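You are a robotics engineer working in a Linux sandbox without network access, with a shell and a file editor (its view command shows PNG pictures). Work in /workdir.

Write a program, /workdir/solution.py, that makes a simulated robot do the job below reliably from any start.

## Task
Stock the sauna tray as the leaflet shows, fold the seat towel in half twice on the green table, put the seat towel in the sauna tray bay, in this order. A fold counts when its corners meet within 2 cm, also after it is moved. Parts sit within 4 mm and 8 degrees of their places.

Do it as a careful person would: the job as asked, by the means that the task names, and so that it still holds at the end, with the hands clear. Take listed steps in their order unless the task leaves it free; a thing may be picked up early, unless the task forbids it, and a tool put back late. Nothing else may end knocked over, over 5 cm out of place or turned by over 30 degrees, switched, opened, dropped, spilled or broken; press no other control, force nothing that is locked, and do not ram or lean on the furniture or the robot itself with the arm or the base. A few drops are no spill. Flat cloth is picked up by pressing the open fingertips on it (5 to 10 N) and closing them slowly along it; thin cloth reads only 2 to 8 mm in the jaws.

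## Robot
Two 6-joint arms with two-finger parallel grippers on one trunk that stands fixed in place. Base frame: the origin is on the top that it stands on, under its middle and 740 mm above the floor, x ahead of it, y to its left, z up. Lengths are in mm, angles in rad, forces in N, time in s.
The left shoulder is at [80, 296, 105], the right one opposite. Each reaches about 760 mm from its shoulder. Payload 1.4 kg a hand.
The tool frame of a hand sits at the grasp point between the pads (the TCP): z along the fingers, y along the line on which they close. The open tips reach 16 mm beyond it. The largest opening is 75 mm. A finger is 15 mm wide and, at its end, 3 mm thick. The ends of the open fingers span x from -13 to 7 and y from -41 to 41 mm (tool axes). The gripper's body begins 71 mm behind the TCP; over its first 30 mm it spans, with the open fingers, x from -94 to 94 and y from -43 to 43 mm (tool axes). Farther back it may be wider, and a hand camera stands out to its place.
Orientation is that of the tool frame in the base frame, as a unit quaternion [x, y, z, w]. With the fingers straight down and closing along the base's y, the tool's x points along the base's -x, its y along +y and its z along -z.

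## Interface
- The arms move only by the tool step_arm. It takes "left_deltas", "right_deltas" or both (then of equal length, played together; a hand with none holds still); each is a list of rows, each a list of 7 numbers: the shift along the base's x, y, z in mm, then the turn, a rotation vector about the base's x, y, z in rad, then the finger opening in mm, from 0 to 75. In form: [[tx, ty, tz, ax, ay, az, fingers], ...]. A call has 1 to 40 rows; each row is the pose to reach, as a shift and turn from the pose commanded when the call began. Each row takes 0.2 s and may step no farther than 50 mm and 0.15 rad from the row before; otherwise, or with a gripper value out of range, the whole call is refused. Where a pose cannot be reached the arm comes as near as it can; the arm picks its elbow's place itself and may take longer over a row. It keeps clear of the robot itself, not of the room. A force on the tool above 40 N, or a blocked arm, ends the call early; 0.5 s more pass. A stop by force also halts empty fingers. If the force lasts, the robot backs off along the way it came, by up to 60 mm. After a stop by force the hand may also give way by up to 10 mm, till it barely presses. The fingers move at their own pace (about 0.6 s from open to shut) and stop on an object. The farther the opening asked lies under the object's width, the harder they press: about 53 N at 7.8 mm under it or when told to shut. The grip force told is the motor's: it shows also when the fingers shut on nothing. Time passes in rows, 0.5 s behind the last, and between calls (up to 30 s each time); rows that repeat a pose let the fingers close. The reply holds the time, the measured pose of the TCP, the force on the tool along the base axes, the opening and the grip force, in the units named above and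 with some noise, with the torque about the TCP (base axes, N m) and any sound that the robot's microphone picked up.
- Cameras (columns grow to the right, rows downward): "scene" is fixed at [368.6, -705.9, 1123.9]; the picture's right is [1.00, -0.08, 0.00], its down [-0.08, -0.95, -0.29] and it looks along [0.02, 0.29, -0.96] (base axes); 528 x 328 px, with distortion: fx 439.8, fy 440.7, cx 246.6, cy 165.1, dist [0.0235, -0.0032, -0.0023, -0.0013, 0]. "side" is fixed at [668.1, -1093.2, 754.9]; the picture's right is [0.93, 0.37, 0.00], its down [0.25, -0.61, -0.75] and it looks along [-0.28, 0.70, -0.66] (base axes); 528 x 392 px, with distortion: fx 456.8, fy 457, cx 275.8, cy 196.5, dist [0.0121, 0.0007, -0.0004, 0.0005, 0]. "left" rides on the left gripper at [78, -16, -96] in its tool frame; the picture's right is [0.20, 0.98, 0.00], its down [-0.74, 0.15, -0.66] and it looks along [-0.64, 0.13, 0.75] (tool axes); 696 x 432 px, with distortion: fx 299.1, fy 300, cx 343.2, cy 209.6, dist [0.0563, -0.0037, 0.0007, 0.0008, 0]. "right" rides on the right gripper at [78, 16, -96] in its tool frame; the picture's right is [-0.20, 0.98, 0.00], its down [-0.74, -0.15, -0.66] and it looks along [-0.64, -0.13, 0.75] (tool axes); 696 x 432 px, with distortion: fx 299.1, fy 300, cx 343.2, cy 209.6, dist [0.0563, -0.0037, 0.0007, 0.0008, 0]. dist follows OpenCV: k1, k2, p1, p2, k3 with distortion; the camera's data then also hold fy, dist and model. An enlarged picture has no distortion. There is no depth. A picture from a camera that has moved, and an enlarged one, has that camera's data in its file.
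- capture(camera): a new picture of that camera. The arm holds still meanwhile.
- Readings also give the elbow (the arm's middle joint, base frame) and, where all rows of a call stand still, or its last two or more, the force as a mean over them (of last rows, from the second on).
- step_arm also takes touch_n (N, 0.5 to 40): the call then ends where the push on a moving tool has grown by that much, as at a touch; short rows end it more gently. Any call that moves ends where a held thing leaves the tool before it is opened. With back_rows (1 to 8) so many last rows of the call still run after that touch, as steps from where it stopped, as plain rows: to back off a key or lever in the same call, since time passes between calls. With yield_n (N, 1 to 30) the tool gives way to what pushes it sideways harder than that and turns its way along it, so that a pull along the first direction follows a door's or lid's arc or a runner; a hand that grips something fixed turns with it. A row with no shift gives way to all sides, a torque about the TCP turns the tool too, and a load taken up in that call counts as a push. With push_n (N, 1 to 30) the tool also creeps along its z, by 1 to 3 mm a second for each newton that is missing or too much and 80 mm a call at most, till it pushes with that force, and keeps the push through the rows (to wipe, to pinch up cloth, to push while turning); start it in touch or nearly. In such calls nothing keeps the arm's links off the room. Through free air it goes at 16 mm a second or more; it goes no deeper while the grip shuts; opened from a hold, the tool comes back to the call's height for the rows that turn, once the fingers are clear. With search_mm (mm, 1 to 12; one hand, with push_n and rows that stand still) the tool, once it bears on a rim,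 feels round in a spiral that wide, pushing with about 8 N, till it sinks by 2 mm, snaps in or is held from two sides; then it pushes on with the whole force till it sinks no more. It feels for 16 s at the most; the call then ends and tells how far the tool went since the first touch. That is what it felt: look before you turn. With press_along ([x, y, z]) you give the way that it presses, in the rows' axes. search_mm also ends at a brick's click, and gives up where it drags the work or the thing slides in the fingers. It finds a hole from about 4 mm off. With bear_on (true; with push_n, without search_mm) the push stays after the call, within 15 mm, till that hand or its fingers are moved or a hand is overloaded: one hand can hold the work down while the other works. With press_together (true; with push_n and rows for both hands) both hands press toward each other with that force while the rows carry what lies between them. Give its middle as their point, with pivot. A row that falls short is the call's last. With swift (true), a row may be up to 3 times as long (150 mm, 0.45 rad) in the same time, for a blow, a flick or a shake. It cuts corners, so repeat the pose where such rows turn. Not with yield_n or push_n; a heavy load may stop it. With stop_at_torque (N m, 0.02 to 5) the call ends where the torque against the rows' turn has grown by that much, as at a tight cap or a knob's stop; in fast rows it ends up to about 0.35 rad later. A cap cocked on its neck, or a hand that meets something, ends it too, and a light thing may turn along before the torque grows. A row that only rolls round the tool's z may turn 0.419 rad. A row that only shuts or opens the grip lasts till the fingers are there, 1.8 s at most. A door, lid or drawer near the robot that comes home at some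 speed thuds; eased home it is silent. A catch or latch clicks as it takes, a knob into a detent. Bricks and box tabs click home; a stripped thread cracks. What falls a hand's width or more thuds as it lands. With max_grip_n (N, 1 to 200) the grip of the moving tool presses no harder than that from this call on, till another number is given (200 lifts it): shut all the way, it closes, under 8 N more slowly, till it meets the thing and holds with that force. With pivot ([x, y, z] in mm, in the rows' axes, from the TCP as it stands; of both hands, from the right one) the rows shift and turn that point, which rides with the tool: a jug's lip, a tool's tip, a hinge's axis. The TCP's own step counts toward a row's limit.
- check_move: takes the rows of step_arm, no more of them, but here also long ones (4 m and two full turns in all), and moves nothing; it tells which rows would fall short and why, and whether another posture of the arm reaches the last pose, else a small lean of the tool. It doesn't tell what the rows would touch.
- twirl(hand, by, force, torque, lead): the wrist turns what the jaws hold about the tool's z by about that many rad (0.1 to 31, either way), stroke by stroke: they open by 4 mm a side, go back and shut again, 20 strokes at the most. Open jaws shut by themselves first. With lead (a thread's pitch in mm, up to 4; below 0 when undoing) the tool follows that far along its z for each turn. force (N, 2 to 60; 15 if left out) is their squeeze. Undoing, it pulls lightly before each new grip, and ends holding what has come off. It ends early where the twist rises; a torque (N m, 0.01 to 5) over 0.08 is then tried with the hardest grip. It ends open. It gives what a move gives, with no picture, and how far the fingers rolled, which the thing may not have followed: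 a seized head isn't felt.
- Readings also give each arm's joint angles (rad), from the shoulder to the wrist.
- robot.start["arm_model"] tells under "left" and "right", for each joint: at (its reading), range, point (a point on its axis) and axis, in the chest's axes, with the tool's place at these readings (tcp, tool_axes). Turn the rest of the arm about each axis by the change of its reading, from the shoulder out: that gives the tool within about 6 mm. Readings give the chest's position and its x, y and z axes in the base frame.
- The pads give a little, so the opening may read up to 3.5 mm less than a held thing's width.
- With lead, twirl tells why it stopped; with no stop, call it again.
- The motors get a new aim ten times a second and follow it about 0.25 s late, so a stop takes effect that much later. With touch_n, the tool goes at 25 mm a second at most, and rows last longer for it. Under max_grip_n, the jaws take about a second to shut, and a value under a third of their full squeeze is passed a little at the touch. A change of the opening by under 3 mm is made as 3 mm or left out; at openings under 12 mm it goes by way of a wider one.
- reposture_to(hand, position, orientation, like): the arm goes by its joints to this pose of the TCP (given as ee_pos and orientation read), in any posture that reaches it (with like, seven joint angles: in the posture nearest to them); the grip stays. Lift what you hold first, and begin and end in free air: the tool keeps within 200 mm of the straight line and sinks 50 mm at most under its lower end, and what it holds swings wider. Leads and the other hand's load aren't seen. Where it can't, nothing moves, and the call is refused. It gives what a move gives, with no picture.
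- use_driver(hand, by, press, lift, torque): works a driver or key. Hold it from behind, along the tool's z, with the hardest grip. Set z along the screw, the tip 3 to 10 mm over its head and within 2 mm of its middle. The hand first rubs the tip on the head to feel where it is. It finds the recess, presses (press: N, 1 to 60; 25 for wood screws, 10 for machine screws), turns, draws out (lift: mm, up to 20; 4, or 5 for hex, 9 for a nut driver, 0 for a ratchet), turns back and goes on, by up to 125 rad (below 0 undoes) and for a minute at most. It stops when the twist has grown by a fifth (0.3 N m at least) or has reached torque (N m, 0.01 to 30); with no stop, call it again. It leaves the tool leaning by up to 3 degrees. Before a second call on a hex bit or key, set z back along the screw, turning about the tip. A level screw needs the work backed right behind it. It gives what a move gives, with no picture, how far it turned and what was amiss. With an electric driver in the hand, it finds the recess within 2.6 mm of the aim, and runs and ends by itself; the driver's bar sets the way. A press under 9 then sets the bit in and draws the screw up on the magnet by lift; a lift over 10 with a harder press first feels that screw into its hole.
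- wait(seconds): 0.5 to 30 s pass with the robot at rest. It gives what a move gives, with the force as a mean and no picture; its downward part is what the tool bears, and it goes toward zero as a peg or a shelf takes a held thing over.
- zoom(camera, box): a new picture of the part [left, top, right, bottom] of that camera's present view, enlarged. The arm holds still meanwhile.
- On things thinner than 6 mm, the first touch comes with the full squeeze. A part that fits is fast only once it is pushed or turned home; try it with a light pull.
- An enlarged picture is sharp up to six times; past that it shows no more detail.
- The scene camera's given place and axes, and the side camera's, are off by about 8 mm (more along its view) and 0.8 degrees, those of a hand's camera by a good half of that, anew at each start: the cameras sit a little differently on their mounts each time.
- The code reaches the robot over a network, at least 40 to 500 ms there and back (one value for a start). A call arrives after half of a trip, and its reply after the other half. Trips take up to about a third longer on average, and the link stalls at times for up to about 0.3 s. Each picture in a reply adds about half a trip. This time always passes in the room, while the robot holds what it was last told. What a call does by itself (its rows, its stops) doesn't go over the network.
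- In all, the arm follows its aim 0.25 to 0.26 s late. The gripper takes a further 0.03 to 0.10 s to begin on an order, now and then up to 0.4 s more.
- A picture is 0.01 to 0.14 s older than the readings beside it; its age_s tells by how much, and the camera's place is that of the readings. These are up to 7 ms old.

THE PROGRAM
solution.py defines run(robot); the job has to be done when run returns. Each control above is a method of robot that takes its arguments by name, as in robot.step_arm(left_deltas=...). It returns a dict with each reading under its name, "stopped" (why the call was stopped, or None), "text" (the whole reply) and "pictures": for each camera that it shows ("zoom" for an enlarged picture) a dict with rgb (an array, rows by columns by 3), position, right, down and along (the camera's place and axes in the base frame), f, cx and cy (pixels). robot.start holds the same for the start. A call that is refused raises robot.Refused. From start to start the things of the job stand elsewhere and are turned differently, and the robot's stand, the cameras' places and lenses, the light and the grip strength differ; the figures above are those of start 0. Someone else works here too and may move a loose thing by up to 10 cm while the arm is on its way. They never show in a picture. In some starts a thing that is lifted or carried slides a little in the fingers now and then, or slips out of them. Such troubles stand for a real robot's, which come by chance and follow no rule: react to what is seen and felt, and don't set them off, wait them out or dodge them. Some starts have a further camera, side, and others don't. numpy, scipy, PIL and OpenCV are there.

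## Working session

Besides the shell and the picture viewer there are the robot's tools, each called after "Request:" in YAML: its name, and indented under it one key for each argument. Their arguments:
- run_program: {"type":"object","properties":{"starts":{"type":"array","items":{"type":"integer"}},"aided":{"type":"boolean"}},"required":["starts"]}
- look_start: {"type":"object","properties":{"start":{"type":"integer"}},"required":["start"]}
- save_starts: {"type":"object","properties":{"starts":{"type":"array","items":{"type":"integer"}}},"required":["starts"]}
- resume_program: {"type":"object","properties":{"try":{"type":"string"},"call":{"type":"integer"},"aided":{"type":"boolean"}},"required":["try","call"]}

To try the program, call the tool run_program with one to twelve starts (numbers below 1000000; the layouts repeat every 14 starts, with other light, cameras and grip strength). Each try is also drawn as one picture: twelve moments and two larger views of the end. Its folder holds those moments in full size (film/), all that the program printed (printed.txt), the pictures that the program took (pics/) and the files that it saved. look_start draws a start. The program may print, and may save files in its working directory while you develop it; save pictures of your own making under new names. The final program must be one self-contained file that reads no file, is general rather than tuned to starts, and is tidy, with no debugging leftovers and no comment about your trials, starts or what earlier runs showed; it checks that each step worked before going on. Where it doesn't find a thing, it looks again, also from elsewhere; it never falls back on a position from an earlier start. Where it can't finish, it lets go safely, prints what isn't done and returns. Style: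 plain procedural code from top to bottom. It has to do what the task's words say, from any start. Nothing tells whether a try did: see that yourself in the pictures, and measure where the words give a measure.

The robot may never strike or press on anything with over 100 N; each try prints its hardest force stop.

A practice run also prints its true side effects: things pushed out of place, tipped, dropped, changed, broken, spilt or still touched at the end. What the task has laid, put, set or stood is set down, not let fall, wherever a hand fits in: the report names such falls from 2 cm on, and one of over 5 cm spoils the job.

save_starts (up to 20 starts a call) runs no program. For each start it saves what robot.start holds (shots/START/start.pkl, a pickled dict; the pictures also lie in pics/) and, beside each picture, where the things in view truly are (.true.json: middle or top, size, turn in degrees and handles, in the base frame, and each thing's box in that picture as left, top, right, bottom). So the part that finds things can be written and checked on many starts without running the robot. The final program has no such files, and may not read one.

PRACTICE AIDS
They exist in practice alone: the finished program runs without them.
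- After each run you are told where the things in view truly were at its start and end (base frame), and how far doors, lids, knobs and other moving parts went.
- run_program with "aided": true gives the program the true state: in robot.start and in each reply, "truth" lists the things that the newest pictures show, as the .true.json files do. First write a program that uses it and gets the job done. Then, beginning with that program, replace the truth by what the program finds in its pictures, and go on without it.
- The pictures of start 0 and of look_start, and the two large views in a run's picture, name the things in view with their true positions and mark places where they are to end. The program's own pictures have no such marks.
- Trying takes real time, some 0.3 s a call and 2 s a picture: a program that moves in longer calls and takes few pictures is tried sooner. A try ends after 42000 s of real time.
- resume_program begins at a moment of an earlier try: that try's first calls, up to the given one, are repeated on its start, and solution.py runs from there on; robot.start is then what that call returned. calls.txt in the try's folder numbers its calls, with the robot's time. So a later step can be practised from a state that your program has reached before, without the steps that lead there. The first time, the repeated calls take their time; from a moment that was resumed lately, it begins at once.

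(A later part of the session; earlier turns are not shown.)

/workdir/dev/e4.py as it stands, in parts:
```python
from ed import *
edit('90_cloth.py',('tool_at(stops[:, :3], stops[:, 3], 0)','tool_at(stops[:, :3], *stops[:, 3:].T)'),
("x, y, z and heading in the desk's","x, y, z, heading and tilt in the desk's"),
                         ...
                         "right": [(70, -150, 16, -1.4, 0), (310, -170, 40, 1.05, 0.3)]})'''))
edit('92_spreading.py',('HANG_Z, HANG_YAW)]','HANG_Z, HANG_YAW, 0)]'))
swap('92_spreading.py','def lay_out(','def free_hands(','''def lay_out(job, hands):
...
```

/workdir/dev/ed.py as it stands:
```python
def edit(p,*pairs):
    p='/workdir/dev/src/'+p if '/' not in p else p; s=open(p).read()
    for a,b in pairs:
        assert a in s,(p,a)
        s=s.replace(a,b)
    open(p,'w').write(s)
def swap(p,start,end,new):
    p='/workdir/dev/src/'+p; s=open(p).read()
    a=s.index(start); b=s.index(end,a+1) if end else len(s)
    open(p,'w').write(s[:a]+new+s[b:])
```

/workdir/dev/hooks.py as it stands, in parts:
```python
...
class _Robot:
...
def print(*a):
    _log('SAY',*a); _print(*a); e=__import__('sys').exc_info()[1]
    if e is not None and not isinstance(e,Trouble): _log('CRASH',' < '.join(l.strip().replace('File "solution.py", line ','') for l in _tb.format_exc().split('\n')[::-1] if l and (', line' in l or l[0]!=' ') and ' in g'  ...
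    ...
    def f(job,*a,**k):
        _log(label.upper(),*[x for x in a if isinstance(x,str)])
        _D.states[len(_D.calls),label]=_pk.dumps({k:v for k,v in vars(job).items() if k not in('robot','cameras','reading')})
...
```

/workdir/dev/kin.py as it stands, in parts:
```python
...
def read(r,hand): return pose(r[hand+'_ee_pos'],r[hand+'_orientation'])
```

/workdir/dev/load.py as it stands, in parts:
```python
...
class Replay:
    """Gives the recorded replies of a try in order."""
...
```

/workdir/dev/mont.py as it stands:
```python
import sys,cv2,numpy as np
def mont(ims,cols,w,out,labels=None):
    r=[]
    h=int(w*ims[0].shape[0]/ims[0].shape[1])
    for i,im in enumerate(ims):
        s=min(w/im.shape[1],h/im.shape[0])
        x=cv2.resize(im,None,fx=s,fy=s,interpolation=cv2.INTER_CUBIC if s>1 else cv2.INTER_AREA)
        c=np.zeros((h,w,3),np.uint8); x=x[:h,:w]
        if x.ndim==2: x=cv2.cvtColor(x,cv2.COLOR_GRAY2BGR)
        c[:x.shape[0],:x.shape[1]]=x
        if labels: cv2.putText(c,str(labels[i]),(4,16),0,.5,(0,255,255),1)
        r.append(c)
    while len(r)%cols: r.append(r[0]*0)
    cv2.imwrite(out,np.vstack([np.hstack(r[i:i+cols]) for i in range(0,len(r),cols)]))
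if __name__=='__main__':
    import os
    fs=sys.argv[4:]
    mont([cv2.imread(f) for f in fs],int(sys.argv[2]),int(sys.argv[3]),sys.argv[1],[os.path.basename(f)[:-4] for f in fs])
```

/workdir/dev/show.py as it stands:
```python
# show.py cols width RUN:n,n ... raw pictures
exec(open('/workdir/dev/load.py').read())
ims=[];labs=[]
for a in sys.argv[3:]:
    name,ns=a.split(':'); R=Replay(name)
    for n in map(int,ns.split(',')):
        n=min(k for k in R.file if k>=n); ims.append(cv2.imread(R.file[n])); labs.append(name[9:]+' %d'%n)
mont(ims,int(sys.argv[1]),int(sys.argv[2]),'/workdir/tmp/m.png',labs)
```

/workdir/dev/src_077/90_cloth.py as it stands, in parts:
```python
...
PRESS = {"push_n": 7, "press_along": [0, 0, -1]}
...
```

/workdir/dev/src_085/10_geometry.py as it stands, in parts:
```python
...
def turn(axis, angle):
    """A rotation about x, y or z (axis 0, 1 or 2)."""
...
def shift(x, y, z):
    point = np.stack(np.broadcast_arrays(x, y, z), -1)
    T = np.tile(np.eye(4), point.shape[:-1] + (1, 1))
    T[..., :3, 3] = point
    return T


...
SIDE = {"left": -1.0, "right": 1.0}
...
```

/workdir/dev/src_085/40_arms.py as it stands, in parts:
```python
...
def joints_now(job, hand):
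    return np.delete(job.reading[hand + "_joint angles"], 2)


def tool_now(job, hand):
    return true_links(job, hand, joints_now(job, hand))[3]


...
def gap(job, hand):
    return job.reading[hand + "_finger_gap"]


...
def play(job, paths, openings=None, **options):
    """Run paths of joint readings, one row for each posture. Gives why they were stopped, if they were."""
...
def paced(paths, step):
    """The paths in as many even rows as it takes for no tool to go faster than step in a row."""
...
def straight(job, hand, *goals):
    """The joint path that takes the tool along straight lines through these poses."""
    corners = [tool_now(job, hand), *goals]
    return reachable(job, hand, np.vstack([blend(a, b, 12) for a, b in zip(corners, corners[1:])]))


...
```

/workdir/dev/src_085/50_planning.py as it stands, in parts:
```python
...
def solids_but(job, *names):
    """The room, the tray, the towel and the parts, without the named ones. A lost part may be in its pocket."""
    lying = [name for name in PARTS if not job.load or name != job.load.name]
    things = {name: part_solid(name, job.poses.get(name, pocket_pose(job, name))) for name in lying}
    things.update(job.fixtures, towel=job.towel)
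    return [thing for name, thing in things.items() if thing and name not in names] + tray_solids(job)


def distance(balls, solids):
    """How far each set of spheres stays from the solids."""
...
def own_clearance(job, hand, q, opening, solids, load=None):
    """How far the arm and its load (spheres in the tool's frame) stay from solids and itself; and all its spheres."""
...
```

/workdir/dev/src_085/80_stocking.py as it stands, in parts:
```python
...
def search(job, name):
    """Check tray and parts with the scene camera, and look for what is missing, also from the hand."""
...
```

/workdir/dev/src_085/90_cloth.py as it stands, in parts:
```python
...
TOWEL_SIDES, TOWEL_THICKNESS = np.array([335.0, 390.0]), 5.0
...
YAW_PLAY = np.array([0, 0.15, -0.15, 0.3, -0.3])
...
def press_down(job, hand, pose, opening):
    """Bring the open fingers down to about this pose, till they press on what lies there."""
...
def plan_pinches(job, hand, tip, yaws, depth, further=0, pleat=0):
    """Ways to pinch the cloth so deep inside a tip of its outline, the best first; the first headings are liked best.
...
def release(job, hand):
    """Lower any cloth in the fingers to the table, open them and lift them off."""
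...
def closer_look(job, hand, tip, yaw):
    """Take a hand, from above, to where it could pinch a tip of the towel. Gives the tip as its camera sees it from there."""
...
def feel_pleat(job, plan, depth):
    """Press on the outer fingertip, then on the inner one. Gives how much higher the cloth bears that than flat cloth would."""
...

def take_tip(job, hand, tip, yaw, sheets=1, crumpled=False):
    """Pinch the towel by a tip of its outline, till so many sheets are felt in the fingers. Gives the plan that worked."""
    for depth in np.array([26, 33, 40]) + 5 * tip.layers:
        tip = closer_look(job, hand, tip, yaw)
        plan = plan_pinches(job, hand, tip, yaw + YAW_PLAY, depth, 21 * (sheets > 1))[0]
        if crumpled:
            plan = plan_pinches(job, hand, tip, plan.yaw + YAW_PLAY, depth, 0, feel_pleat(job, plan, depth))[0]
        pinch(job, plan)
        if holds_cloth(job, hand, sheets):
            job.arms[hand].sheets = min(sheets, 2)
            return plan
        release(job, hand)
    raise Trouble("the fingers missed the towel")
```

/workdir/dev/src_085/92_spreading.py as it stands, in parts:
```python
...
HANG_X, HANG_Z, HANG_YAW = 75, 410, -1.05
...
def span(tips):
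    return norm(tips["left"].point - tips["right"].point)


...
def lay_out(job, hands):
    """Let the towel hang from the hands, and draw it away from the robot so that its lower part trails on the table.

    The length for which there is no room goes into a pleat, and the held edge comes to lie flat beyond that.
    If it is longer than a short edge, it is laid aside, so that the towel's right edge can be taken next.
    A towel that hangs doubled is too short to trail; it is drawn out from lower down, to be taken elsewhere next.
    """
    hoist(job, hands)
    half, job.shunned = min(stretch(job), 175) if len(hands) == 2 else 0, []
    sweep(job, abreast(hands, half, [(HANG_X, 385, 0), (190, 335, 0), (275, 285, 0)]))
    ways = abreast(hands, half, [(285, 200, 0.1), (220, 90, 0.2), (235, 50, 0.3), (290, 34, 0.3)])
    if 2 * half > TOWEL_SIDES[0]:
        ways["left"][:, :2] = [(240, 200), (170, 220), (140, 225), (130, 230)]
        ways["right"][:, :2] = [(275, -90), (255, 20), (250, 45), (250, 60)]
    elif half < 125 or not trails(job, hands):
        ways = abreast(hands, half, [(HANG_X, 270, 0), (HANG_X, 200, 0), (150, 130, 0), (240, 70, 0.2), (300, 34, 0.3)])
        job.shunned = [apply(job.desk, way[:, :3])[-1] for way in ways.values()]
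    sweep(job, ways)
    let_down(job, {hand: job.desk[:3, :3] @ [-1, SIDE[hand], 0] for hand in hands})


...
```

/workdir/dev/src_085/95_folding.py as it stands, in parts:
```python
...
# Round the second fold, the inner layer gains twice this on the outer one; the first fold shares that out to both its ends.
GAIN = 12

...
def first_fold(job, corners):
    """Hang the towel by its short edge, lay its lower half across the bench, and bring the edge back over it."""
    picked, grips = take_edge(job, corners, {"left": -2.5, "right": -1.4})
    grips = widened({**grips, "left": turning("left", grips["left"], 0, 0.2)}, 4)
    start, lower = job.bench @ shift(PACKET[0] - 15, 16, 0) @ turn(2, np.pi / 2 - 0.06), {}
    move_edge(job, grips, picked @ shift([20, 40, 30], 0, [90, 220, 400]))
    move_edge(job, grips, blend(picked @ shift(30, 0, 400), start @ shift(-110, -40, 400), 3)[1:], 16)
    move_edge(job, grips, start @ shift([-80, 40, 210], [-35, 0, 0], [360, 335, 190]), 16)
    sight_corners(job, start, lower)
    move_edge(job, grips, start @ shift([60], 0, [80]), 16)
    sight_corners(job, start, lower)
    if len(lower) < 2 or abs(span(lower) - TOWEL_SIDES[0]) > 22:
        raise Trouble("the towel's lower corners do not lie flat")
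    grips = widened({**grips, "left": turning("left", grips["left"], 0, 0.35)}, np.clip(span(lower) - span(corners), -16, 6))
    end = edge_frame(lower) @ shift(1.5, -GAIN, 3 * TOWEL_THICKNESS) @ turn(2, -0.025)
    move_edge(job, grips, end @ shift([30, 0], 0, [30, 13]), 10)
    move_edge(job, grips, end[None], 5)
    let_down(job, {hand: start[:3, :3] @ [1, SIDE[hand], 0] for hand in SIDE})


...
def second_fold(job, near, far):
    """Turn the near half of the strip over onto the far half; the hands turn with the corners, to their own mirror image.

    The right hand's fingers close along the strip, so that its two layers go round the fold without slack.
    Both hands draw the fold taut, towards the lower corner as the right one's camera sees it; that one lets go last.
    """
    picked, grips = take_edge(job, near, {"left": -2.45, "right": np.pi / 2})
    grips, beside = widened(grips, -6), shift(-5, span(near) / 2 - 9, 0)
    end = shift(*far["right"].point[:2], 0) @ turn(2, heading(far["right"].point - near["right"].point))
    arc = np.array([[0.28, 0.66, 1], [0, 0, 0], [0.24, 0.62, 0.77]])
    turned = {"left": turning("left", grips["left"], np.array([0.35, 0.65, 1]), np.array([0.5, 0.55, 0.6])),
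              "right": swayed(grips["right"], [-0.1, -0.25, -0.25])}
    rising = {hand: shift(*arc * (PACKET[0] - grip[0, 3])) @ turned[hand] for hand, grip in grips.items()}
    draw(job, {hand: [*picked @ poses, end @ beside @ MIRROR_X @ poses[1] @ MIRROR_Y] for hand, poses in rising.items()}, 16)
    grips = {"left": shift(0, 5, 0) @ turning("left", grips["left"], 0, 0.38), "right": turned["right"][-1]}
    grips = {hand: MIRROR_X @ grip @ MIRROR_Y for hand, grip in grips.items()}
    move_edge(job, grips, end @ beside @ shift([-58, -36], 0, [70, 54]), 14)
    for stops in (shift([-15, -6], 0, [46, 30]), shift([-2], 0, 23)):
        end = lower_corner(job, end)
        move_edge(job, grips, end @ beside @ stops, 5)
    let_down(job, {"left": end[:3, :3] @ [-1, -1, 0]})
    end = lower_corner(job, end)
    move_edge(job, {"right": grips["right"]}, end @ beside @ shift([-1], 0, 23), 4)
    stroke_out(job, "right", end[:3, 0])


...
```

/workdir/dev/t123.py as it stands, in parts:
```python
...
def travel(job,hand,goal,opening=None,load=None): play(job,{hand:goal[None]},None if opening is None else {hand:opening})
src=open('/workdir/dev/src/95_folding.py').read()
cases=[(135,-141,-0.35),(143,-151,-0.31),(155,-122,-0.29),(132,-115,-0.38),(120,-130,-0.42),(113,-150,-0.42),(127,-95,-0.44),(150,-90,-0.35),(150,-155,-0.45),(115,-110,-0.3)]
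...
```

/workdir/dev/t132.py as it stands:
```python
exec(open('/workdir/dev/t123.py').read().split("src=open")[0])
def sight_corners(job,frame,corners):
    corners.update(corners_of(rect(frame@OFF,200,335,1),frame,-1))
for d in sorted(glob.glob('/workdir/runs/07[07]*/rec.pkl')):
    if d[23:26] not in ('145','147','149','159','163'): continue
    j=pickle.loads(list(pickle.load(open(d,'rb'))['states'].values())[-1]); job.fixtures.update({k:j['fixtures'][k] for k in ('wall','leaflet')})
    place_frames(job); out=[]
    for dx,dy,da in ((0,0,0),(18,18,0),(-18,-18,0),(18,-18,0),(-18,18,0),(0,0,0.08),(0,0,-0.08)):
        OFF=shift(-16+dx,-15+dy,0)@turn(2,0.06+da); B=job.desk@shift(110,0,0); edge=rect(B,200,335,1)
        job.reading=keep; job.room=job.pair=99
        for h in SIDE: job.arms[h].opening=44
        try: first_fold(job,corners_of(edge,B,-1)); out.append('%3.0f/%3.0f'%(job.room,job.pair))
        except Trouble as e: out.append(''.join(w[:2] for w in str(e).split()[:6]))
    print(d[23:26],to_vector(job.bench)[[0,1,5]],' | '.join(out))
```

```bash
cd /workdir; cat dev/src/40_arms.py; grep -E "CHOSE|PLEAT|TOOK|STRETCH|CLOSER" runs/085_start201/log.txt | head -24 | cut -c1-150
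```

```text
# ---------------------------------------------------------------- the real arms and their cameras

class Trouble(Exception):
    """A step did not work."""


# A step also fails when a picture or a plan leaves nothing to reckon with.
SETBACKS = (Trouble, ValueError, LookupError, cv2.error)

# An arm's errors: offsets of its six joints, a shift of its foot, and a shift and turn of its camera about the fingers.
ERROR_SPREAD = np.repeat([0.012, 0.04, 4, 0.6, 0.005], 3)
MID_POSTURE = np.array([-0.2, 0.07, 1.73, 1.34, 1.57, -0.2])


def foot_shift(hand, errors):
    """The foot's shift, reckoned so that the joints' offsets leave the tool in place in the middle of its reach."""
    drift = links(hand, MID_POSTURE + errors[:6])[3] - links(hand, MID_POSTURE)[3]
    return shift(*errors[6:9] - drift[:3, 3])


def true_links(job, hand, q):
    errors = job.arms[hand].errors
    return foot_shift(hand, errors) @ np.array(links(hand, q + errors[:6]))


def joints_for(job, hand, T):
    """The joint readings at which the tool truly has this pose."""
    errors = job.arms[hand].errors
    return inverse_kinematics(hand, inv(foot_shift(hand, errors)) @ T) - errors[:6]


def joints_now(job, hand):
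    return np.delete(job.reading[hand + "_joint angles"], 2)


def tool_now(job, hand):
    return true_links(job, hand, joints_now(job, hand))[3]


def mount(job, hand):
    return to_pose(job.arms[hand].errors[9:]) @ job.arms[hand].mount


def gap(job, hand):
    return job.reading[hand + "_finger_gap"]


def holding(job):
    """Whether the right hand's opening still fits the part that it took."""
    return job.load is not None and job.load.width - 6 < gap(job, "right") < job.load.width + 3


def body_now(job, hand):
    """The convex pieces of an arm as it stands."""
    *arm, tool = true_links(job, hand, joints_now(job, hand))
    pieces = [moved(T, balls) for T, balls in zip(arm, LINK_SPHERES)] + [moved(shift(*arm_foot(hand)), FOOT_SPHERES)]
    return [moved(tool, balls) for balls in hand_spheres(hand, gap(job, hand))] + pieces


def play(job, paths, openings=None, **options):
    """Run paths of joint readings, one row for each posture. Gives why they were stopped, if they were."""
    count = len(next(iter(paths.values())))
    for first in range(0, count, 20):
        rows = {}
        for hand, path in paths.items():
            start, poses = links(hand, joints_now(job, hand))[3], links(hand, path[first:first + 20])[3]
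            fingers = np.broadcast_to((openings or {}).get(hand, job.arms[hand].opening), count)[first:first + 20]
            rows[hand] = np.c_[poses[:, :3, 3] - start[:3, 3], to_vector(poses @ inv(start))[:, 3:], fingers]
            job.arms[hand].opening = fingers[-1]
        lead = int(max(max(norm(row[0, :3]) / 48, norm(row[0, 3:6]) / 0.14) for row in rows.values()))
        ramp = np.c_[np.outer(np.arange(1, lead + 1) / (lead + 1), np.ones(6)), np.ones(lead)]
        deltas = {hand + "_deltas": np.vstack([ramp * row[0], row]).tolist() for hand, row in rows.items()}
        try:
            job.reading = job.robot.step_arm(**deltas, **options)
        except job.robot.Refused as refusal:
            raise Trouble(f"the robot refused a move ({refusal})") from None
        if job.load and not holding(job):
            raise Trouble(f"the {job.load.name} slipped in the fingers")
        if job.reading["stopped"]:
            return job.reading["stopped"]
    return None


def paced(paths, step):
    """The paths in as many even rows as it takes for no tool to go faster than step in a row."""
    length = 0
    for hand, path in paths.items():
        poses = links(hand, path)[3]
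        moves = to_vector(inv(poses[:-1]) @ poses[1:])
        turns = np.maximum(norm(moves[:, 3:], axis=1), 0.7 * abs(np.diff(path, axis=0)).max(1))
        length = np.maximum(length, np.maximum(norm(moves[:, :3], axis=1), 320 * turns) + 1e-6)
    along = np.r_[0, np.cumsum(length)]
    at = np.linspace(0, along[-1], int(along[-1] / step) + 2)[1:]
    return {hand: np.stack([np.interp(at, along, joint) for joint in path.T], 1) for hand, path in paths.items()}


def in_reach(path):
    return np.maximum(joint_room(path), joint_room(path + [0, 0, 0.2, 0, 0, 0])) > -0.02


def reachable(job, hand, poses):
    """The joint path through these tool poses."""
    path = joints_for(job, hand, poses)
    if not in_reach(path).all():
        raise Trouble(f"the {hand} hand can't reach along its way")
    return path


def straight(job, hand, *goals):
    """The joint path that takes the tool along straight lines through these poses."""
    corners = [tool_now(job, hand), *goals]
    return reachable(job, hand, np.vstack([blend(a, b, 12) for a, b in zip(corners, corners[1:])]))


def follow(job, paths, step=30, openings=None):
    """Go along joint paths on which nothing should be met."""
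    stopped = play(job, paced(paths, step), openings)
    if stopped:
        raise Trouble(f"the arm {stopped.split(';')[0]}")
    for hand, path in paths.items():
        if norm((true_links(job, hand, path[-1])[3] - tool_now(job, hand))[:3, 3]) > 30:
            raise Trouble(f"the {hand} arm fell short of its goal")


def settle(job, hand, goal, tolerance=0.8, tries=4):
    """Make up for the joints' friction till the tool stands at the goal."""
    for _ in range(tries):
        error = to_vector(inv(goal) @ tool_now(job, hand))
        if max(norm(error[:3]), 80 * norm(error[3:])) < tolerance:
            break
        follow(job, {hand: straight(job, hand, goal)}, 15)


def set_fingers(job, hand, openings, **options):
    openings = np.atleast_1d(openings)
    return play(job, {hand: np.tile(joints_now(job, hand), (len(openings), 1))}, {hand: openings}, **options)


def look(job, camera, points=None):
    """A view from a camera, enlarged on the points if there are any, with its true pose and the robot masked out."""
    whole = job.cameras[camera]
    if points is None:
        view = make_view(job.robot.capture(camera=camera)["pictures"][camera], whole.green)
    else:
        whole.pose = job.scene_pose if camera == "scene" else tool_now(job, camera) @ mount(job, camera)
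        pixels = np.clip(project(whole, points), 0, whole.size)
        half = whole.size / 2 * np.clip((np.ptp(pixels, axis=0) / whole.size).max(), 1 / 6, 1)
        middle = np.clip((pixels.min(0) + pixels.max(0)) / 2, half, whole.size - half)
        box = np.clip(np.r_[middle - half, middle + half], 0, np.tile(whole.size, 2)).tolist()
        view = make_view(job.robot.zoom(camera=camera, box=box)["pictures"]["zoom"], whole.green)
    view.pose = job.scene_pose if camera == "scene" else tool_now(job, camera) @ mount(job, camera)
    if points is not None:
        view.scale = view.lens[0, 0] / norm(np.mean(points, 0) - view.pose[:3, 3])
    directions = unit(grid(*[(-1, 0, 1)] * 3))
    for hand in SIDE:
        pieces = body_now(job, hand)
        for balls in pieces[:5] if hand == camera else pieces:
            margin = 1.5 if hand == camera else 10
            hide(view, (balls[:, None, :3] + (balls[:, None, 3:] + margin) * directions).reshape(-1, 3))
    if job.tray is not None:
        view.bay = bay_pixels(view, job.tray)
    return view
322 t686 CHOSE {'left': '341 1', 'right': '243 -243'}
325 t692 CLOSER
333 t709 PLEAT left 0.1
343 t725 TOOK left [3] -8 -3 12 gap 3.8
347 t734 CLOSER
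353 t748 PLEAT right 3.2
362 t763 TOOK right [2] -3 -1 11 gap 3.4
365 t775 STRETCH
371 t789 STRETCH 307
389 t838 CHOSE {'left': '210 -19', 'right': '265 -282'}
392 t846 CLOSER
401 t864 PLEAT left 1.2
411 t879 TOOK left []  gap 2.9
415 t888 CLOSER
422 t904 PLEAT right 3.9
431 t919 TOOK right [1] 32 42 5 gap 5.3
433 t929 STRETCH
437 t938 STRETCH 278
455 t988 CHOSE {'left': '267 131', 'right': '327 -205'}
458 t993 CLOSER
464 t1008 PLEAT left 0.0
471 t1020 TOOK left [3] 35 -15 -25 gap 2.9
475 t1030 CLOSER
482 t1046 PLEAT right 6.9
```

```bash
cd /workdir/dev; ls ../runs/085_start201/pics | sed -n '/^3[2-9]/p' | tr '\n' ' '; python lay.py 4 085_start201; cp ../tmp/m.png ../tmp/m1.png; python show.py 2 800 085_start201:347,362,373,374
```

```text
320_right.json 320_right.png 322_right.json 322_right.png 324_right.json 324_right.png 327_right.json 327_right.png 329_right.json 329_right.png 334_left.json 334_left.png 336_left.json 336_left.png 338_left.json 338_left.png 340_left.json 340_left.png 343_left.json 343_left.png 345_left.json 345_left.png 347_left.json 347_left.png 351_left.json 351_left.png 359_scene.json 359_scene.png 360_zoom.json 360_zoom.png 363_right.json 363_right.png 368_left.json 368_left.png 387_zoom.json 387_zoom.png 391_right.json 391_right.png 
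```

View /workdir/tmp/m1.png

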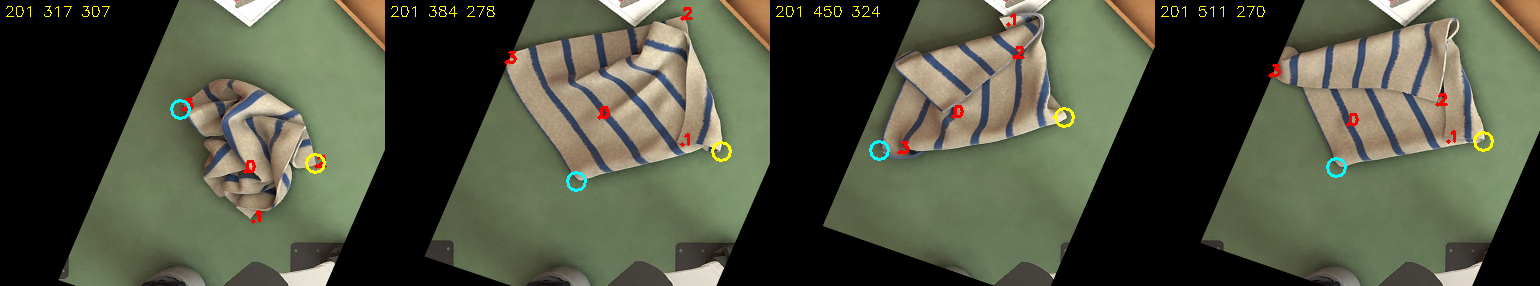

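View /workdir/tmp/m.png

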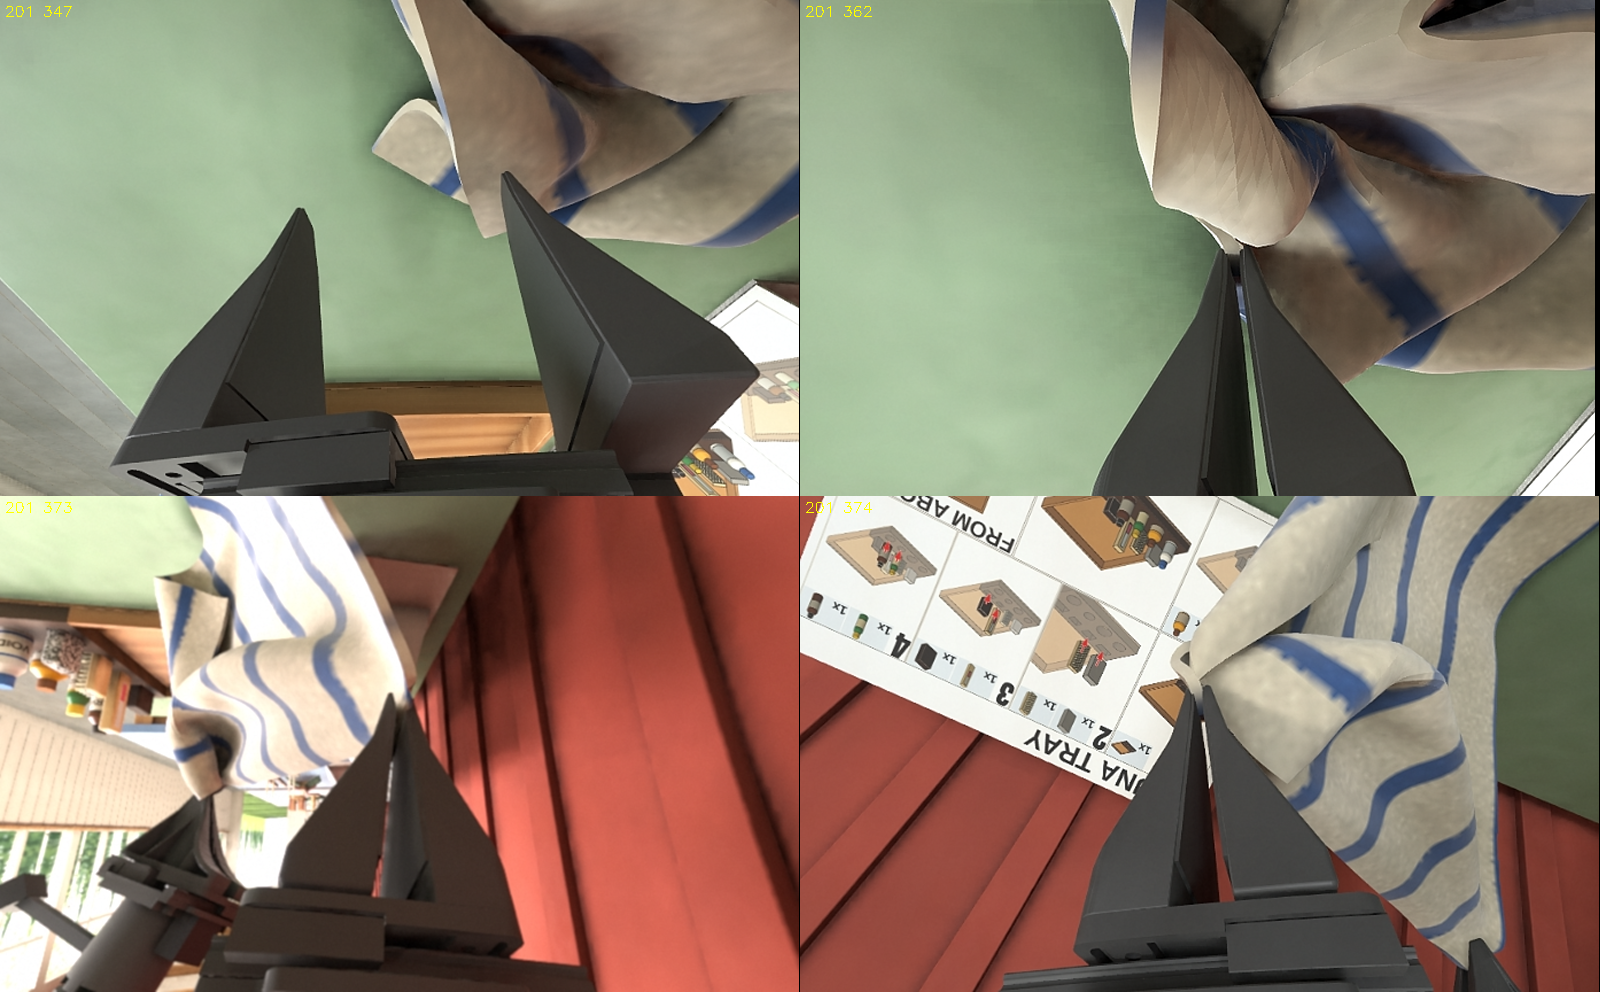

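```bash
cd /workdir/dev && python - <<'EOF'
from ed import *
edit('95_folding.py',
 ('GAIN = 12','GAIN = 9.5'),
 ('shift(1.5, -GAIN, 3 * TOWEL_THICKNESS) @ turn(2, -0.025)','shift(-0.5, -GAIN, 3 * TOWEL_THICKNESS) @ turn(2, -0.034)'),
 ('span(near) / 2 - 9','span(near) / 2 - 2'))
edit('92_spreading.py',
 ('[(HANG_X, 270, 0), (HANG_X, 200, 0), (150, 130, 0), (240, 70, 0.2), (300, 34, 0.3)]',
  '[(HANG_X, 400, 0), (60, 330, 0), (285, 130, 0.1), (260, 70, 0.2), (290, 34, 0.3)]'))
edit('90_cloth.py',
 ('''def take_tip(job''','''def tease(job, plan):
    """Draw a tip of the towel out from under a pleat, with the inner fingertip, if there is room to pinch it then. Gives the tip."""
    hand, yaws, way = plan.hand, plan.yaw + YAW_PLAY, -35 * plan.tip.inward
    drawn = SimpleNamespace(**{**vars(plan.tip), "point": plan.tip.point + way})
    try:
        start, _ = (plan_pinches(job, hand, tip, yaws, depth, 0, -2.7)[0] for tip, depth in ((plan.tip, 14), (drawn, 14)))
    except Trouble:
        return plan.tip
    press_down(job, hand, start.poses[0], start.openings[0])
    play(job, paced({hand: straight(job, hand, shift(*way) @ tool_now(job, hand))}, 5), **PRESS)
    release(job, hand)
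    return drawn


def take_tip(job'''))
EOF
grep -n "def take_tip" -A16 src/90_cloth.py
```

```text
313:def take_tip(job, hand, tip, yaw, sheets=1, crumpled=False):
314-    """Pinch the towel by a tip of its outline, till so many sheets are felt in the fingers. Gives the plan that worked."""
315-    for depth in np.array([26, 33, 40]) + 5 * tip.layers:
316-        tip = closer_look(job, hand, tip, yaw)
317-        plan = plan_pinches(job, hand, tip, yaw + YAW_PLAY, depth, 21 * (sheets > 1))[0]
318-        if crumpled:
319-            plan = plan_pinches(job, hand, tip, plan.yaw + YAW_PLAY, depth, 0, feel_pleat(job, plan, depth))[0]
320-        pinch(job, plan)
321-        if holds_cloth(job, hand, sheets):
322-            job.arms[hand].sheets = min(sheets, 2)
323-            return plan
324-        release(job, hand)
325-    raise Trouble("the fingers missed the towel")
```

```bash
cd /workdir/dev && python - <<'EOF'
from ed import *
swap('90_cloth.py','def tease(job','def take_tip(job','''def tease(job, plan, depth):
    """Draw a tip of the towel out from under a pleat with the inner fingertip. Gives the pinch as it then is to be."""
    hand, yaws, way = plan.hand, plan.yaw + YAW_PLAY, -35 * plan.tip.inward
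    drawn = SimpleNamespace(**{**vars(plan.tip), "point": plan.tip.point + way})
    try:
        plan_pinches(job, hand, drawn, yaws, depth, 6)
        start = plan_pinches(job, hand, plan.tip, yaws, 14, 0, -2.7)[0]
    except Trouble:
        return plan
    press_down(job, hand, start.poses[0], start.openings[0])
    play(job, paced({hand: straight(job, hand, shift(*way) @ tool_now(job, hand))}, 5), **PRESS)
    release(job, hand)
    return plan_pinches(job, hand, closer_look(job, hand, drawn, plan.yaw), yaws, depth)[0]


''')
edit('90_cloth.py',
 ('''            plan = plan_pinches(job, hand, tip, plan.yaw + YAW_PLAY, depth, 0, feel_pleat(job, plan, depth))[0]
''','''            pleat = feel_pleat(job, plan, depth)
            if pleat > 2.2:
                plan = tease(job, plan, depth)
                tip, pleat = plan.tip, feel_pleat(job, plan, depth)
            plan = plan_pinches(job, hand, tip, plan.yaw + YAW_PLAY, depth, 0, pleat)[0]
'''))
EOF
sed -n '/^def feel_pleat/,$p' src/90_cloth.py; cat t127.py | head -60; grep -E "CHOSE|PLEAT" ../runs/085_start19[34]/log.txt ../runs/084_start191/log.txt | head -20
```

```text
def feel_pleat(job, plan, depth):
    """Press on the outer fingertip, then on the inner one. Gives how much higher the cloth bears that than flat cloth would."""
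    heights = []
    for pleat in (9, -2.7):
        press_down(job, plan.hand, plan_pinches(job, plan.hand, plan.tip, plan.yaw + YAW_PLAY, depth, 0, pleat)[0].poses[0], plan.openings[0])
        heights.append(apply(tool_now(job, plan.hand), grid([0], plan.openings[0] * np.array([-0.5, 0.5]), [TIP_LENGTH]))[:, 2].min())
    return np.clip(heights[1] - heights[0] - 2, 0, 9)


def tease(job, plan, depth):
    """Draw a tip of the towel out from under a pleat with the inner fingertip. Gives the pinch as it then is to be."""
    hand, yaws, way = plan.hand, plan.yaw + YAW_PLAY, -35 * plan.tip.inward
    drawn = SimpleNamespace(**{**vars(plan.tip), "point": plan.tip.point + way})
    try:
        plan_pinches(job, hand, drawn, yaws, depth, 6)
        start = plan_pinches(job, hand, plan.tip, yaws, 14, 0, -2.7)[0]
    except Trouble:
        return plan
    press_down(job, hand, start.poses[0], start.openings[0])
    play(job, paced({hand: straight(job, hand, shift(*way) @ tool_now(job, hand))}, 5), **PRESS)
    release(job, hand)
    return plan_pinches(job, hand, closer_look(job, hand, drawn, plan.yaw), yaws, depth)[0]


def take_tip(job, hand, tip, yaw, sheets=1, crumpled=False):
    """Pinch the towel by a tip of its outline, till so many sheets are felt in the fingers. Gives the plan that worked."""
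    for depth in np.array([26, 33, 40]) + 5 * tip.layers:
        tip = closer_look(job, hand, tip, yaw)
        plan = plan_pinches(job, hand, tip, yaw + YAW_PLAY, depth, 21 * (sheets > 1))[0]
        if crumpled:
            pleat = feel_pleat(job, plan, depth)
            if pleat > 2.2:
                plan = tease(job, plan, depth)
                tip, pleat = plan.tip, feel_pleat(job, plan, depth)
            plan = plan_pinches(job, hand, tip, plan.yaw + YAW_PLAY, depth, 0, pleat)[0]
        pinch(job, plan)
        if holds_cloth(job, hand, sheets):
            job.arms[hand].sheets = min(sheets, 2)
            return plan
        release(job, hand)
    raise Trouble("the fingers missed the towel")
exec(open('/workdir/dev/t123.py').read().split("src=open")[0])
rng=np.random.default_rng(0)
for d in sorted(glob.glob('/workdir/runs/07[07]*/rec.pkl')):
    if d[23:26] not in ('145','147','148','149','152','153','159','163'): continue
    j=pickle.loads(list(pickle.load(open(d,'rb'))['states'].values())[-1]); job.fixtures.update({k:j['fixtures'][k] for k in ('wall','leaflet')})
    t=time.time(); place_frames(job); t=time.time()-t; out=[]
    for dx,dy,da in ((0,0,0),(14,14,0),(-14,-14,0),(14,-14,0),(-14,14,0),(0,0,0.06),(0,0,-0.06)):
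        B=job.bench@shift(dx+170,dy,0)@turn(2,da)@shift(-170,0,0); edge=rect(B,343,192,2); edge[:,:3]+=B[:3,1]*96
        job.reading=keep; job.room=job.pair=99
        for h in SIDE: job.arms[h].opening=44
        try: second_fold(job,corners_of(edge,B,-1),corners_of(edge,B,1)); out.append('%3.0f/%3.0f'%(job.room,distance(np.c_[edge[:,:3],0*edge[:,0]],[job.fixtures['leaflet']])))
        except Trouble as e: out.append(''.join(w[:2] for w in str(e).split()[:6]))
    print(d[23:26],'%.1fs'%t,to_vector(job.bench)[[0,1,5]],to_vector(job.desk)[[0,1,5]],' | '.join(out))
../runs/085_start193/log.txt:289 t544 CHOSE {'left': '355 -27', 'right': '254 -254'}
../runs/085_start193/log.txt:302 t567 PLEAT left 5.7
../runs/085_start193/log.txt:320 t600 PLEAT right 0.0
../runs/085_start193/log.txt:356 t680 CHOSE {'left': '304 129', 'right': '293 -203'}
../runs/085_start193/log.txt:365 t701 PLEAT left 0.2
../runs/085_start193/log.txt:384 t736 PLEAT right 0.0
../runs/085_start194/log.txt:422 t910 CHOSE {'left': '315 -47', 'right': '220 -282'}
../runs/085_start194/log.txt:432 t931 PLEAT left 4.6
../runs/085_start194/log.txt:453 t969 PLEAT right 0.0
../runs/084_start191/log.txt:736 t1236 CHOSE {'left': '360 -2', 'right': '272 -231'}
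../runs/084_start191/log.txt:746 t1256 PLEAT left 5.3
../runs/084_start191/log.txt:768 t1296 PLEAT right 0.4
../runs/084_start191/log.txt:955 t1702 CHOSE {'left': '508 -28', 'right': '268 -88'}
../runs/084_start191/log.txt:966 t1725 PLEAT left 7.8
../runs/084_start191/log.txt:987 t1766 PLEAT right 9.0
../runs/084_start191/log.txt:1037 t1884 CHOSE {'left': '306 38', 'right': '351 -173'}
../runs/084_start191/log.txt:1050 t1910 PLEAT left 2.8
../runs/084_start191/log.txt:1070 t1947 PLEAT right 4.3
../runs/084_start191/log.txt:1105 t2031 CHOSE {'left': '226 35', 'right': '306 -275'}
../runs/084_start191/log.txt:1114 t2052 PLEAT left 0.0
```

```bash
cd /workdir/dev; for r in 085_start193 085_start194 084_start191; do grep -E "CLOSER|TOOK" ../runs/$r/log.txt | head -2; done; python t127.py; python t132.py
```

```text
292 t550 CLOSER
310 t579 TOOK left [3] 9 3 13 gap 4.2
425 t916 CLOSER
442 t946 TOOK left [3] -1 2 8 gap 2.1
739 t1241 CLOSER
756 t1272 TOOK left [3] 6 1 12 gap 2.3
145 0.2s [136.  -96.   -0.3] [ 150.  -120.     0.2]   7/ 11 |   1/ -1 |   4/ 25 |  -0/ -2 |   4/ 25 |  13/ 15 |   2/  6
147 0.2s [ 144.  -112.    -0.4] [ 150.  -120.     0.2]  16/ 30 |   8/ 16 |   9/ 43 |  10/ 16 |  20/ 43 |  12/ 34 |  20/ 25
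148 0.2s [ 128.   -104.     -0.45] [ 140.  -120.     0.2]  17/ 36 |  13/ 22 |   4/ 50 |  10/ 22 |   5/ 50 |  14/ 40 |  20/ 31
149 0.2s [ 136.  -104.    -0.4] [ 150.  -120.     0.2]  15/ 38 |   3/ 24 |  10/ 52 |  13/ 24 |  10/ 52 |  10/ 41 |  17/ 34
152 0.2s [136.  -88.   -0.4] [ 150.  -120.     0.2]  18/ 32 |   7/ 18 |   6/ 46 |  15/ 18 |   9/ 46 |  16/ 37 |  17/ 26
153 0.2s [ 144.  -104.    -0.4] [ 150.  -120.     0.2]  18/142 |  23/128 |  16/156 |  16/128 |  18/156 |  15/145 |  24/138
159 0.2s [136.  -96.   -0.3] [ 150.  -120.     0.2]   6/ 16 |  -7/  3 |   4/ 30 |  -1/  3 |   3/ 30 |   8/ 21 |   1/ 11
163 0.2s [ 136.  -104.    -0.4] [ 150.  -120.     0.2]  18/ 39 |  13/ 25 |  10/ 53 |  11/ 25 |  10/ 53 |  15/ 43 |  14/ 34
145 [136.  -96.   -0.3]   4/ 55 |  -3/ 73 |  15/ 37 |  14/ 59 | -19/ 50 |  -8/ 39 |  19/ 71
147 [ 144.  -112.    -0.4]  25/ 51 |  17/ 67 |  25/ 34 |  22/ 57 |   0/ 46 |  10/ 35 |  25/ 67
149 [ 136.  -104.    -0.4]  17/ 57 |  10/ 73 |  20/ 39 |  17/ 63 |  -8/ 53 |   2/ 42 |  20/ 73
159 [136.  -96.   -0.3]   4/ 55 |  -3/ 73 |  15/ 37 |  25/ 59 | -19/ 50 |  -8/ 39 |  19/ 71
163 [ 136.  -104.    -0.4]  17/ 57 |  10/ 73 |  20/ 39 |  20/ 63 |  -8/ 53 |   2/ 42 |  20/ 73
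```

```bash
cd /workdir/dev; cat > t153.py <<'EOF'
from load import *
import re
for d in sorted(glob.glob('/workdir/runs/%s_*/rec.pkl'%sys.argv[1])):
    run=d.split('/')[-2]; R=Replay(run); L=open(d[:-7]+'log.txt').read().splitlines()
    marks=[(int(l.split()[0]),l.split()[2]) for l in L if re.search(r' (FIRST_FOLD|SECOND_FOLD|STOW|END)',l)]
    out=[]
    for (a,name),(b,_) in zip(marks,marks[1:]):
        job=R.job(a); rows=[]
        for n in range(a,b):
            r=R.rec['calls'][n][2]
            if 'left_ee_pos' not in r: continue
            job.reading=r
            for h in SIDE:
                if gap(job,h)<15:
                    q=joints_now(job,h)
                    rr={k:distance(own_clearance(job,h,q,5,[])[1],[s]) for k,s in job.fixtures.items() if k in('leaflet','wall')}
                    rr['all']=own_clearance(job,h,q,5,solids_but(job))[0]
                    rows.append((rr['all'],rr['leaflet'],rr['wall'],n+1,h))
        if rows:
            m=min(rows); out.append('%s all %.0f(%d %s) leaf %.0f wall %.0f'%(name[:3],m[0],m[3]-a,m[4][0],min(r[1] for r in rows),min(r[2] for r in rows)))
    print(run,int(run[9:])%14,' | '.join(out))
EOF
python t153.py 085; python show.py 3 600 085_start193:292,310 085_start194:425,442 084_start191:739,756
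```

```text
085_start188 6 FIR all 26(26 l) leaf 72 wall 98 | SEC all 13(21 r) leaf 80 wall 93 | STO all 14(25 r) leaf 128 wall 146
085_start190 8 FIR all 21(25 l) leaf 31 wall 101 | SEC all 16(21 r) leaf 42 wall 72 | STO all 16(25 r) leaf 64 wall 146
085_start192 10 FIR all 26(33 r) leaf 117 wall 101 | SEC all 14(25 l) leaf 128 wall 77 | STO all 16(24 r) leaf 146 wall 146
085_start193 11 FIR all 24(29 l) leaf 32 wall 77 | SEC all 32(26 r) leaf 60 wall 52 | STO all 18(24 r) leaf 85 wall 146
085_start194 12 FIR all 24(27 r) leaf 39 wall 86 | SEC all 20(31 l) leaf 20 wall 57 | STO all 16(23 r) leaf 76 wall 146
085_start200 4 FIR all 23(25 l) leaf 84 wall 84 | SEC all 41(24 r) leaf 110 wall 41 | STO all 18(21 r) leaf 134 wall 146
085_start201 5 FIR all 21(25 l) leaf 32 wall 33 | SEC all 4(32 l) leaf 4 wall 65 | STO all 15(25 r) leaf 72 wall 146
```

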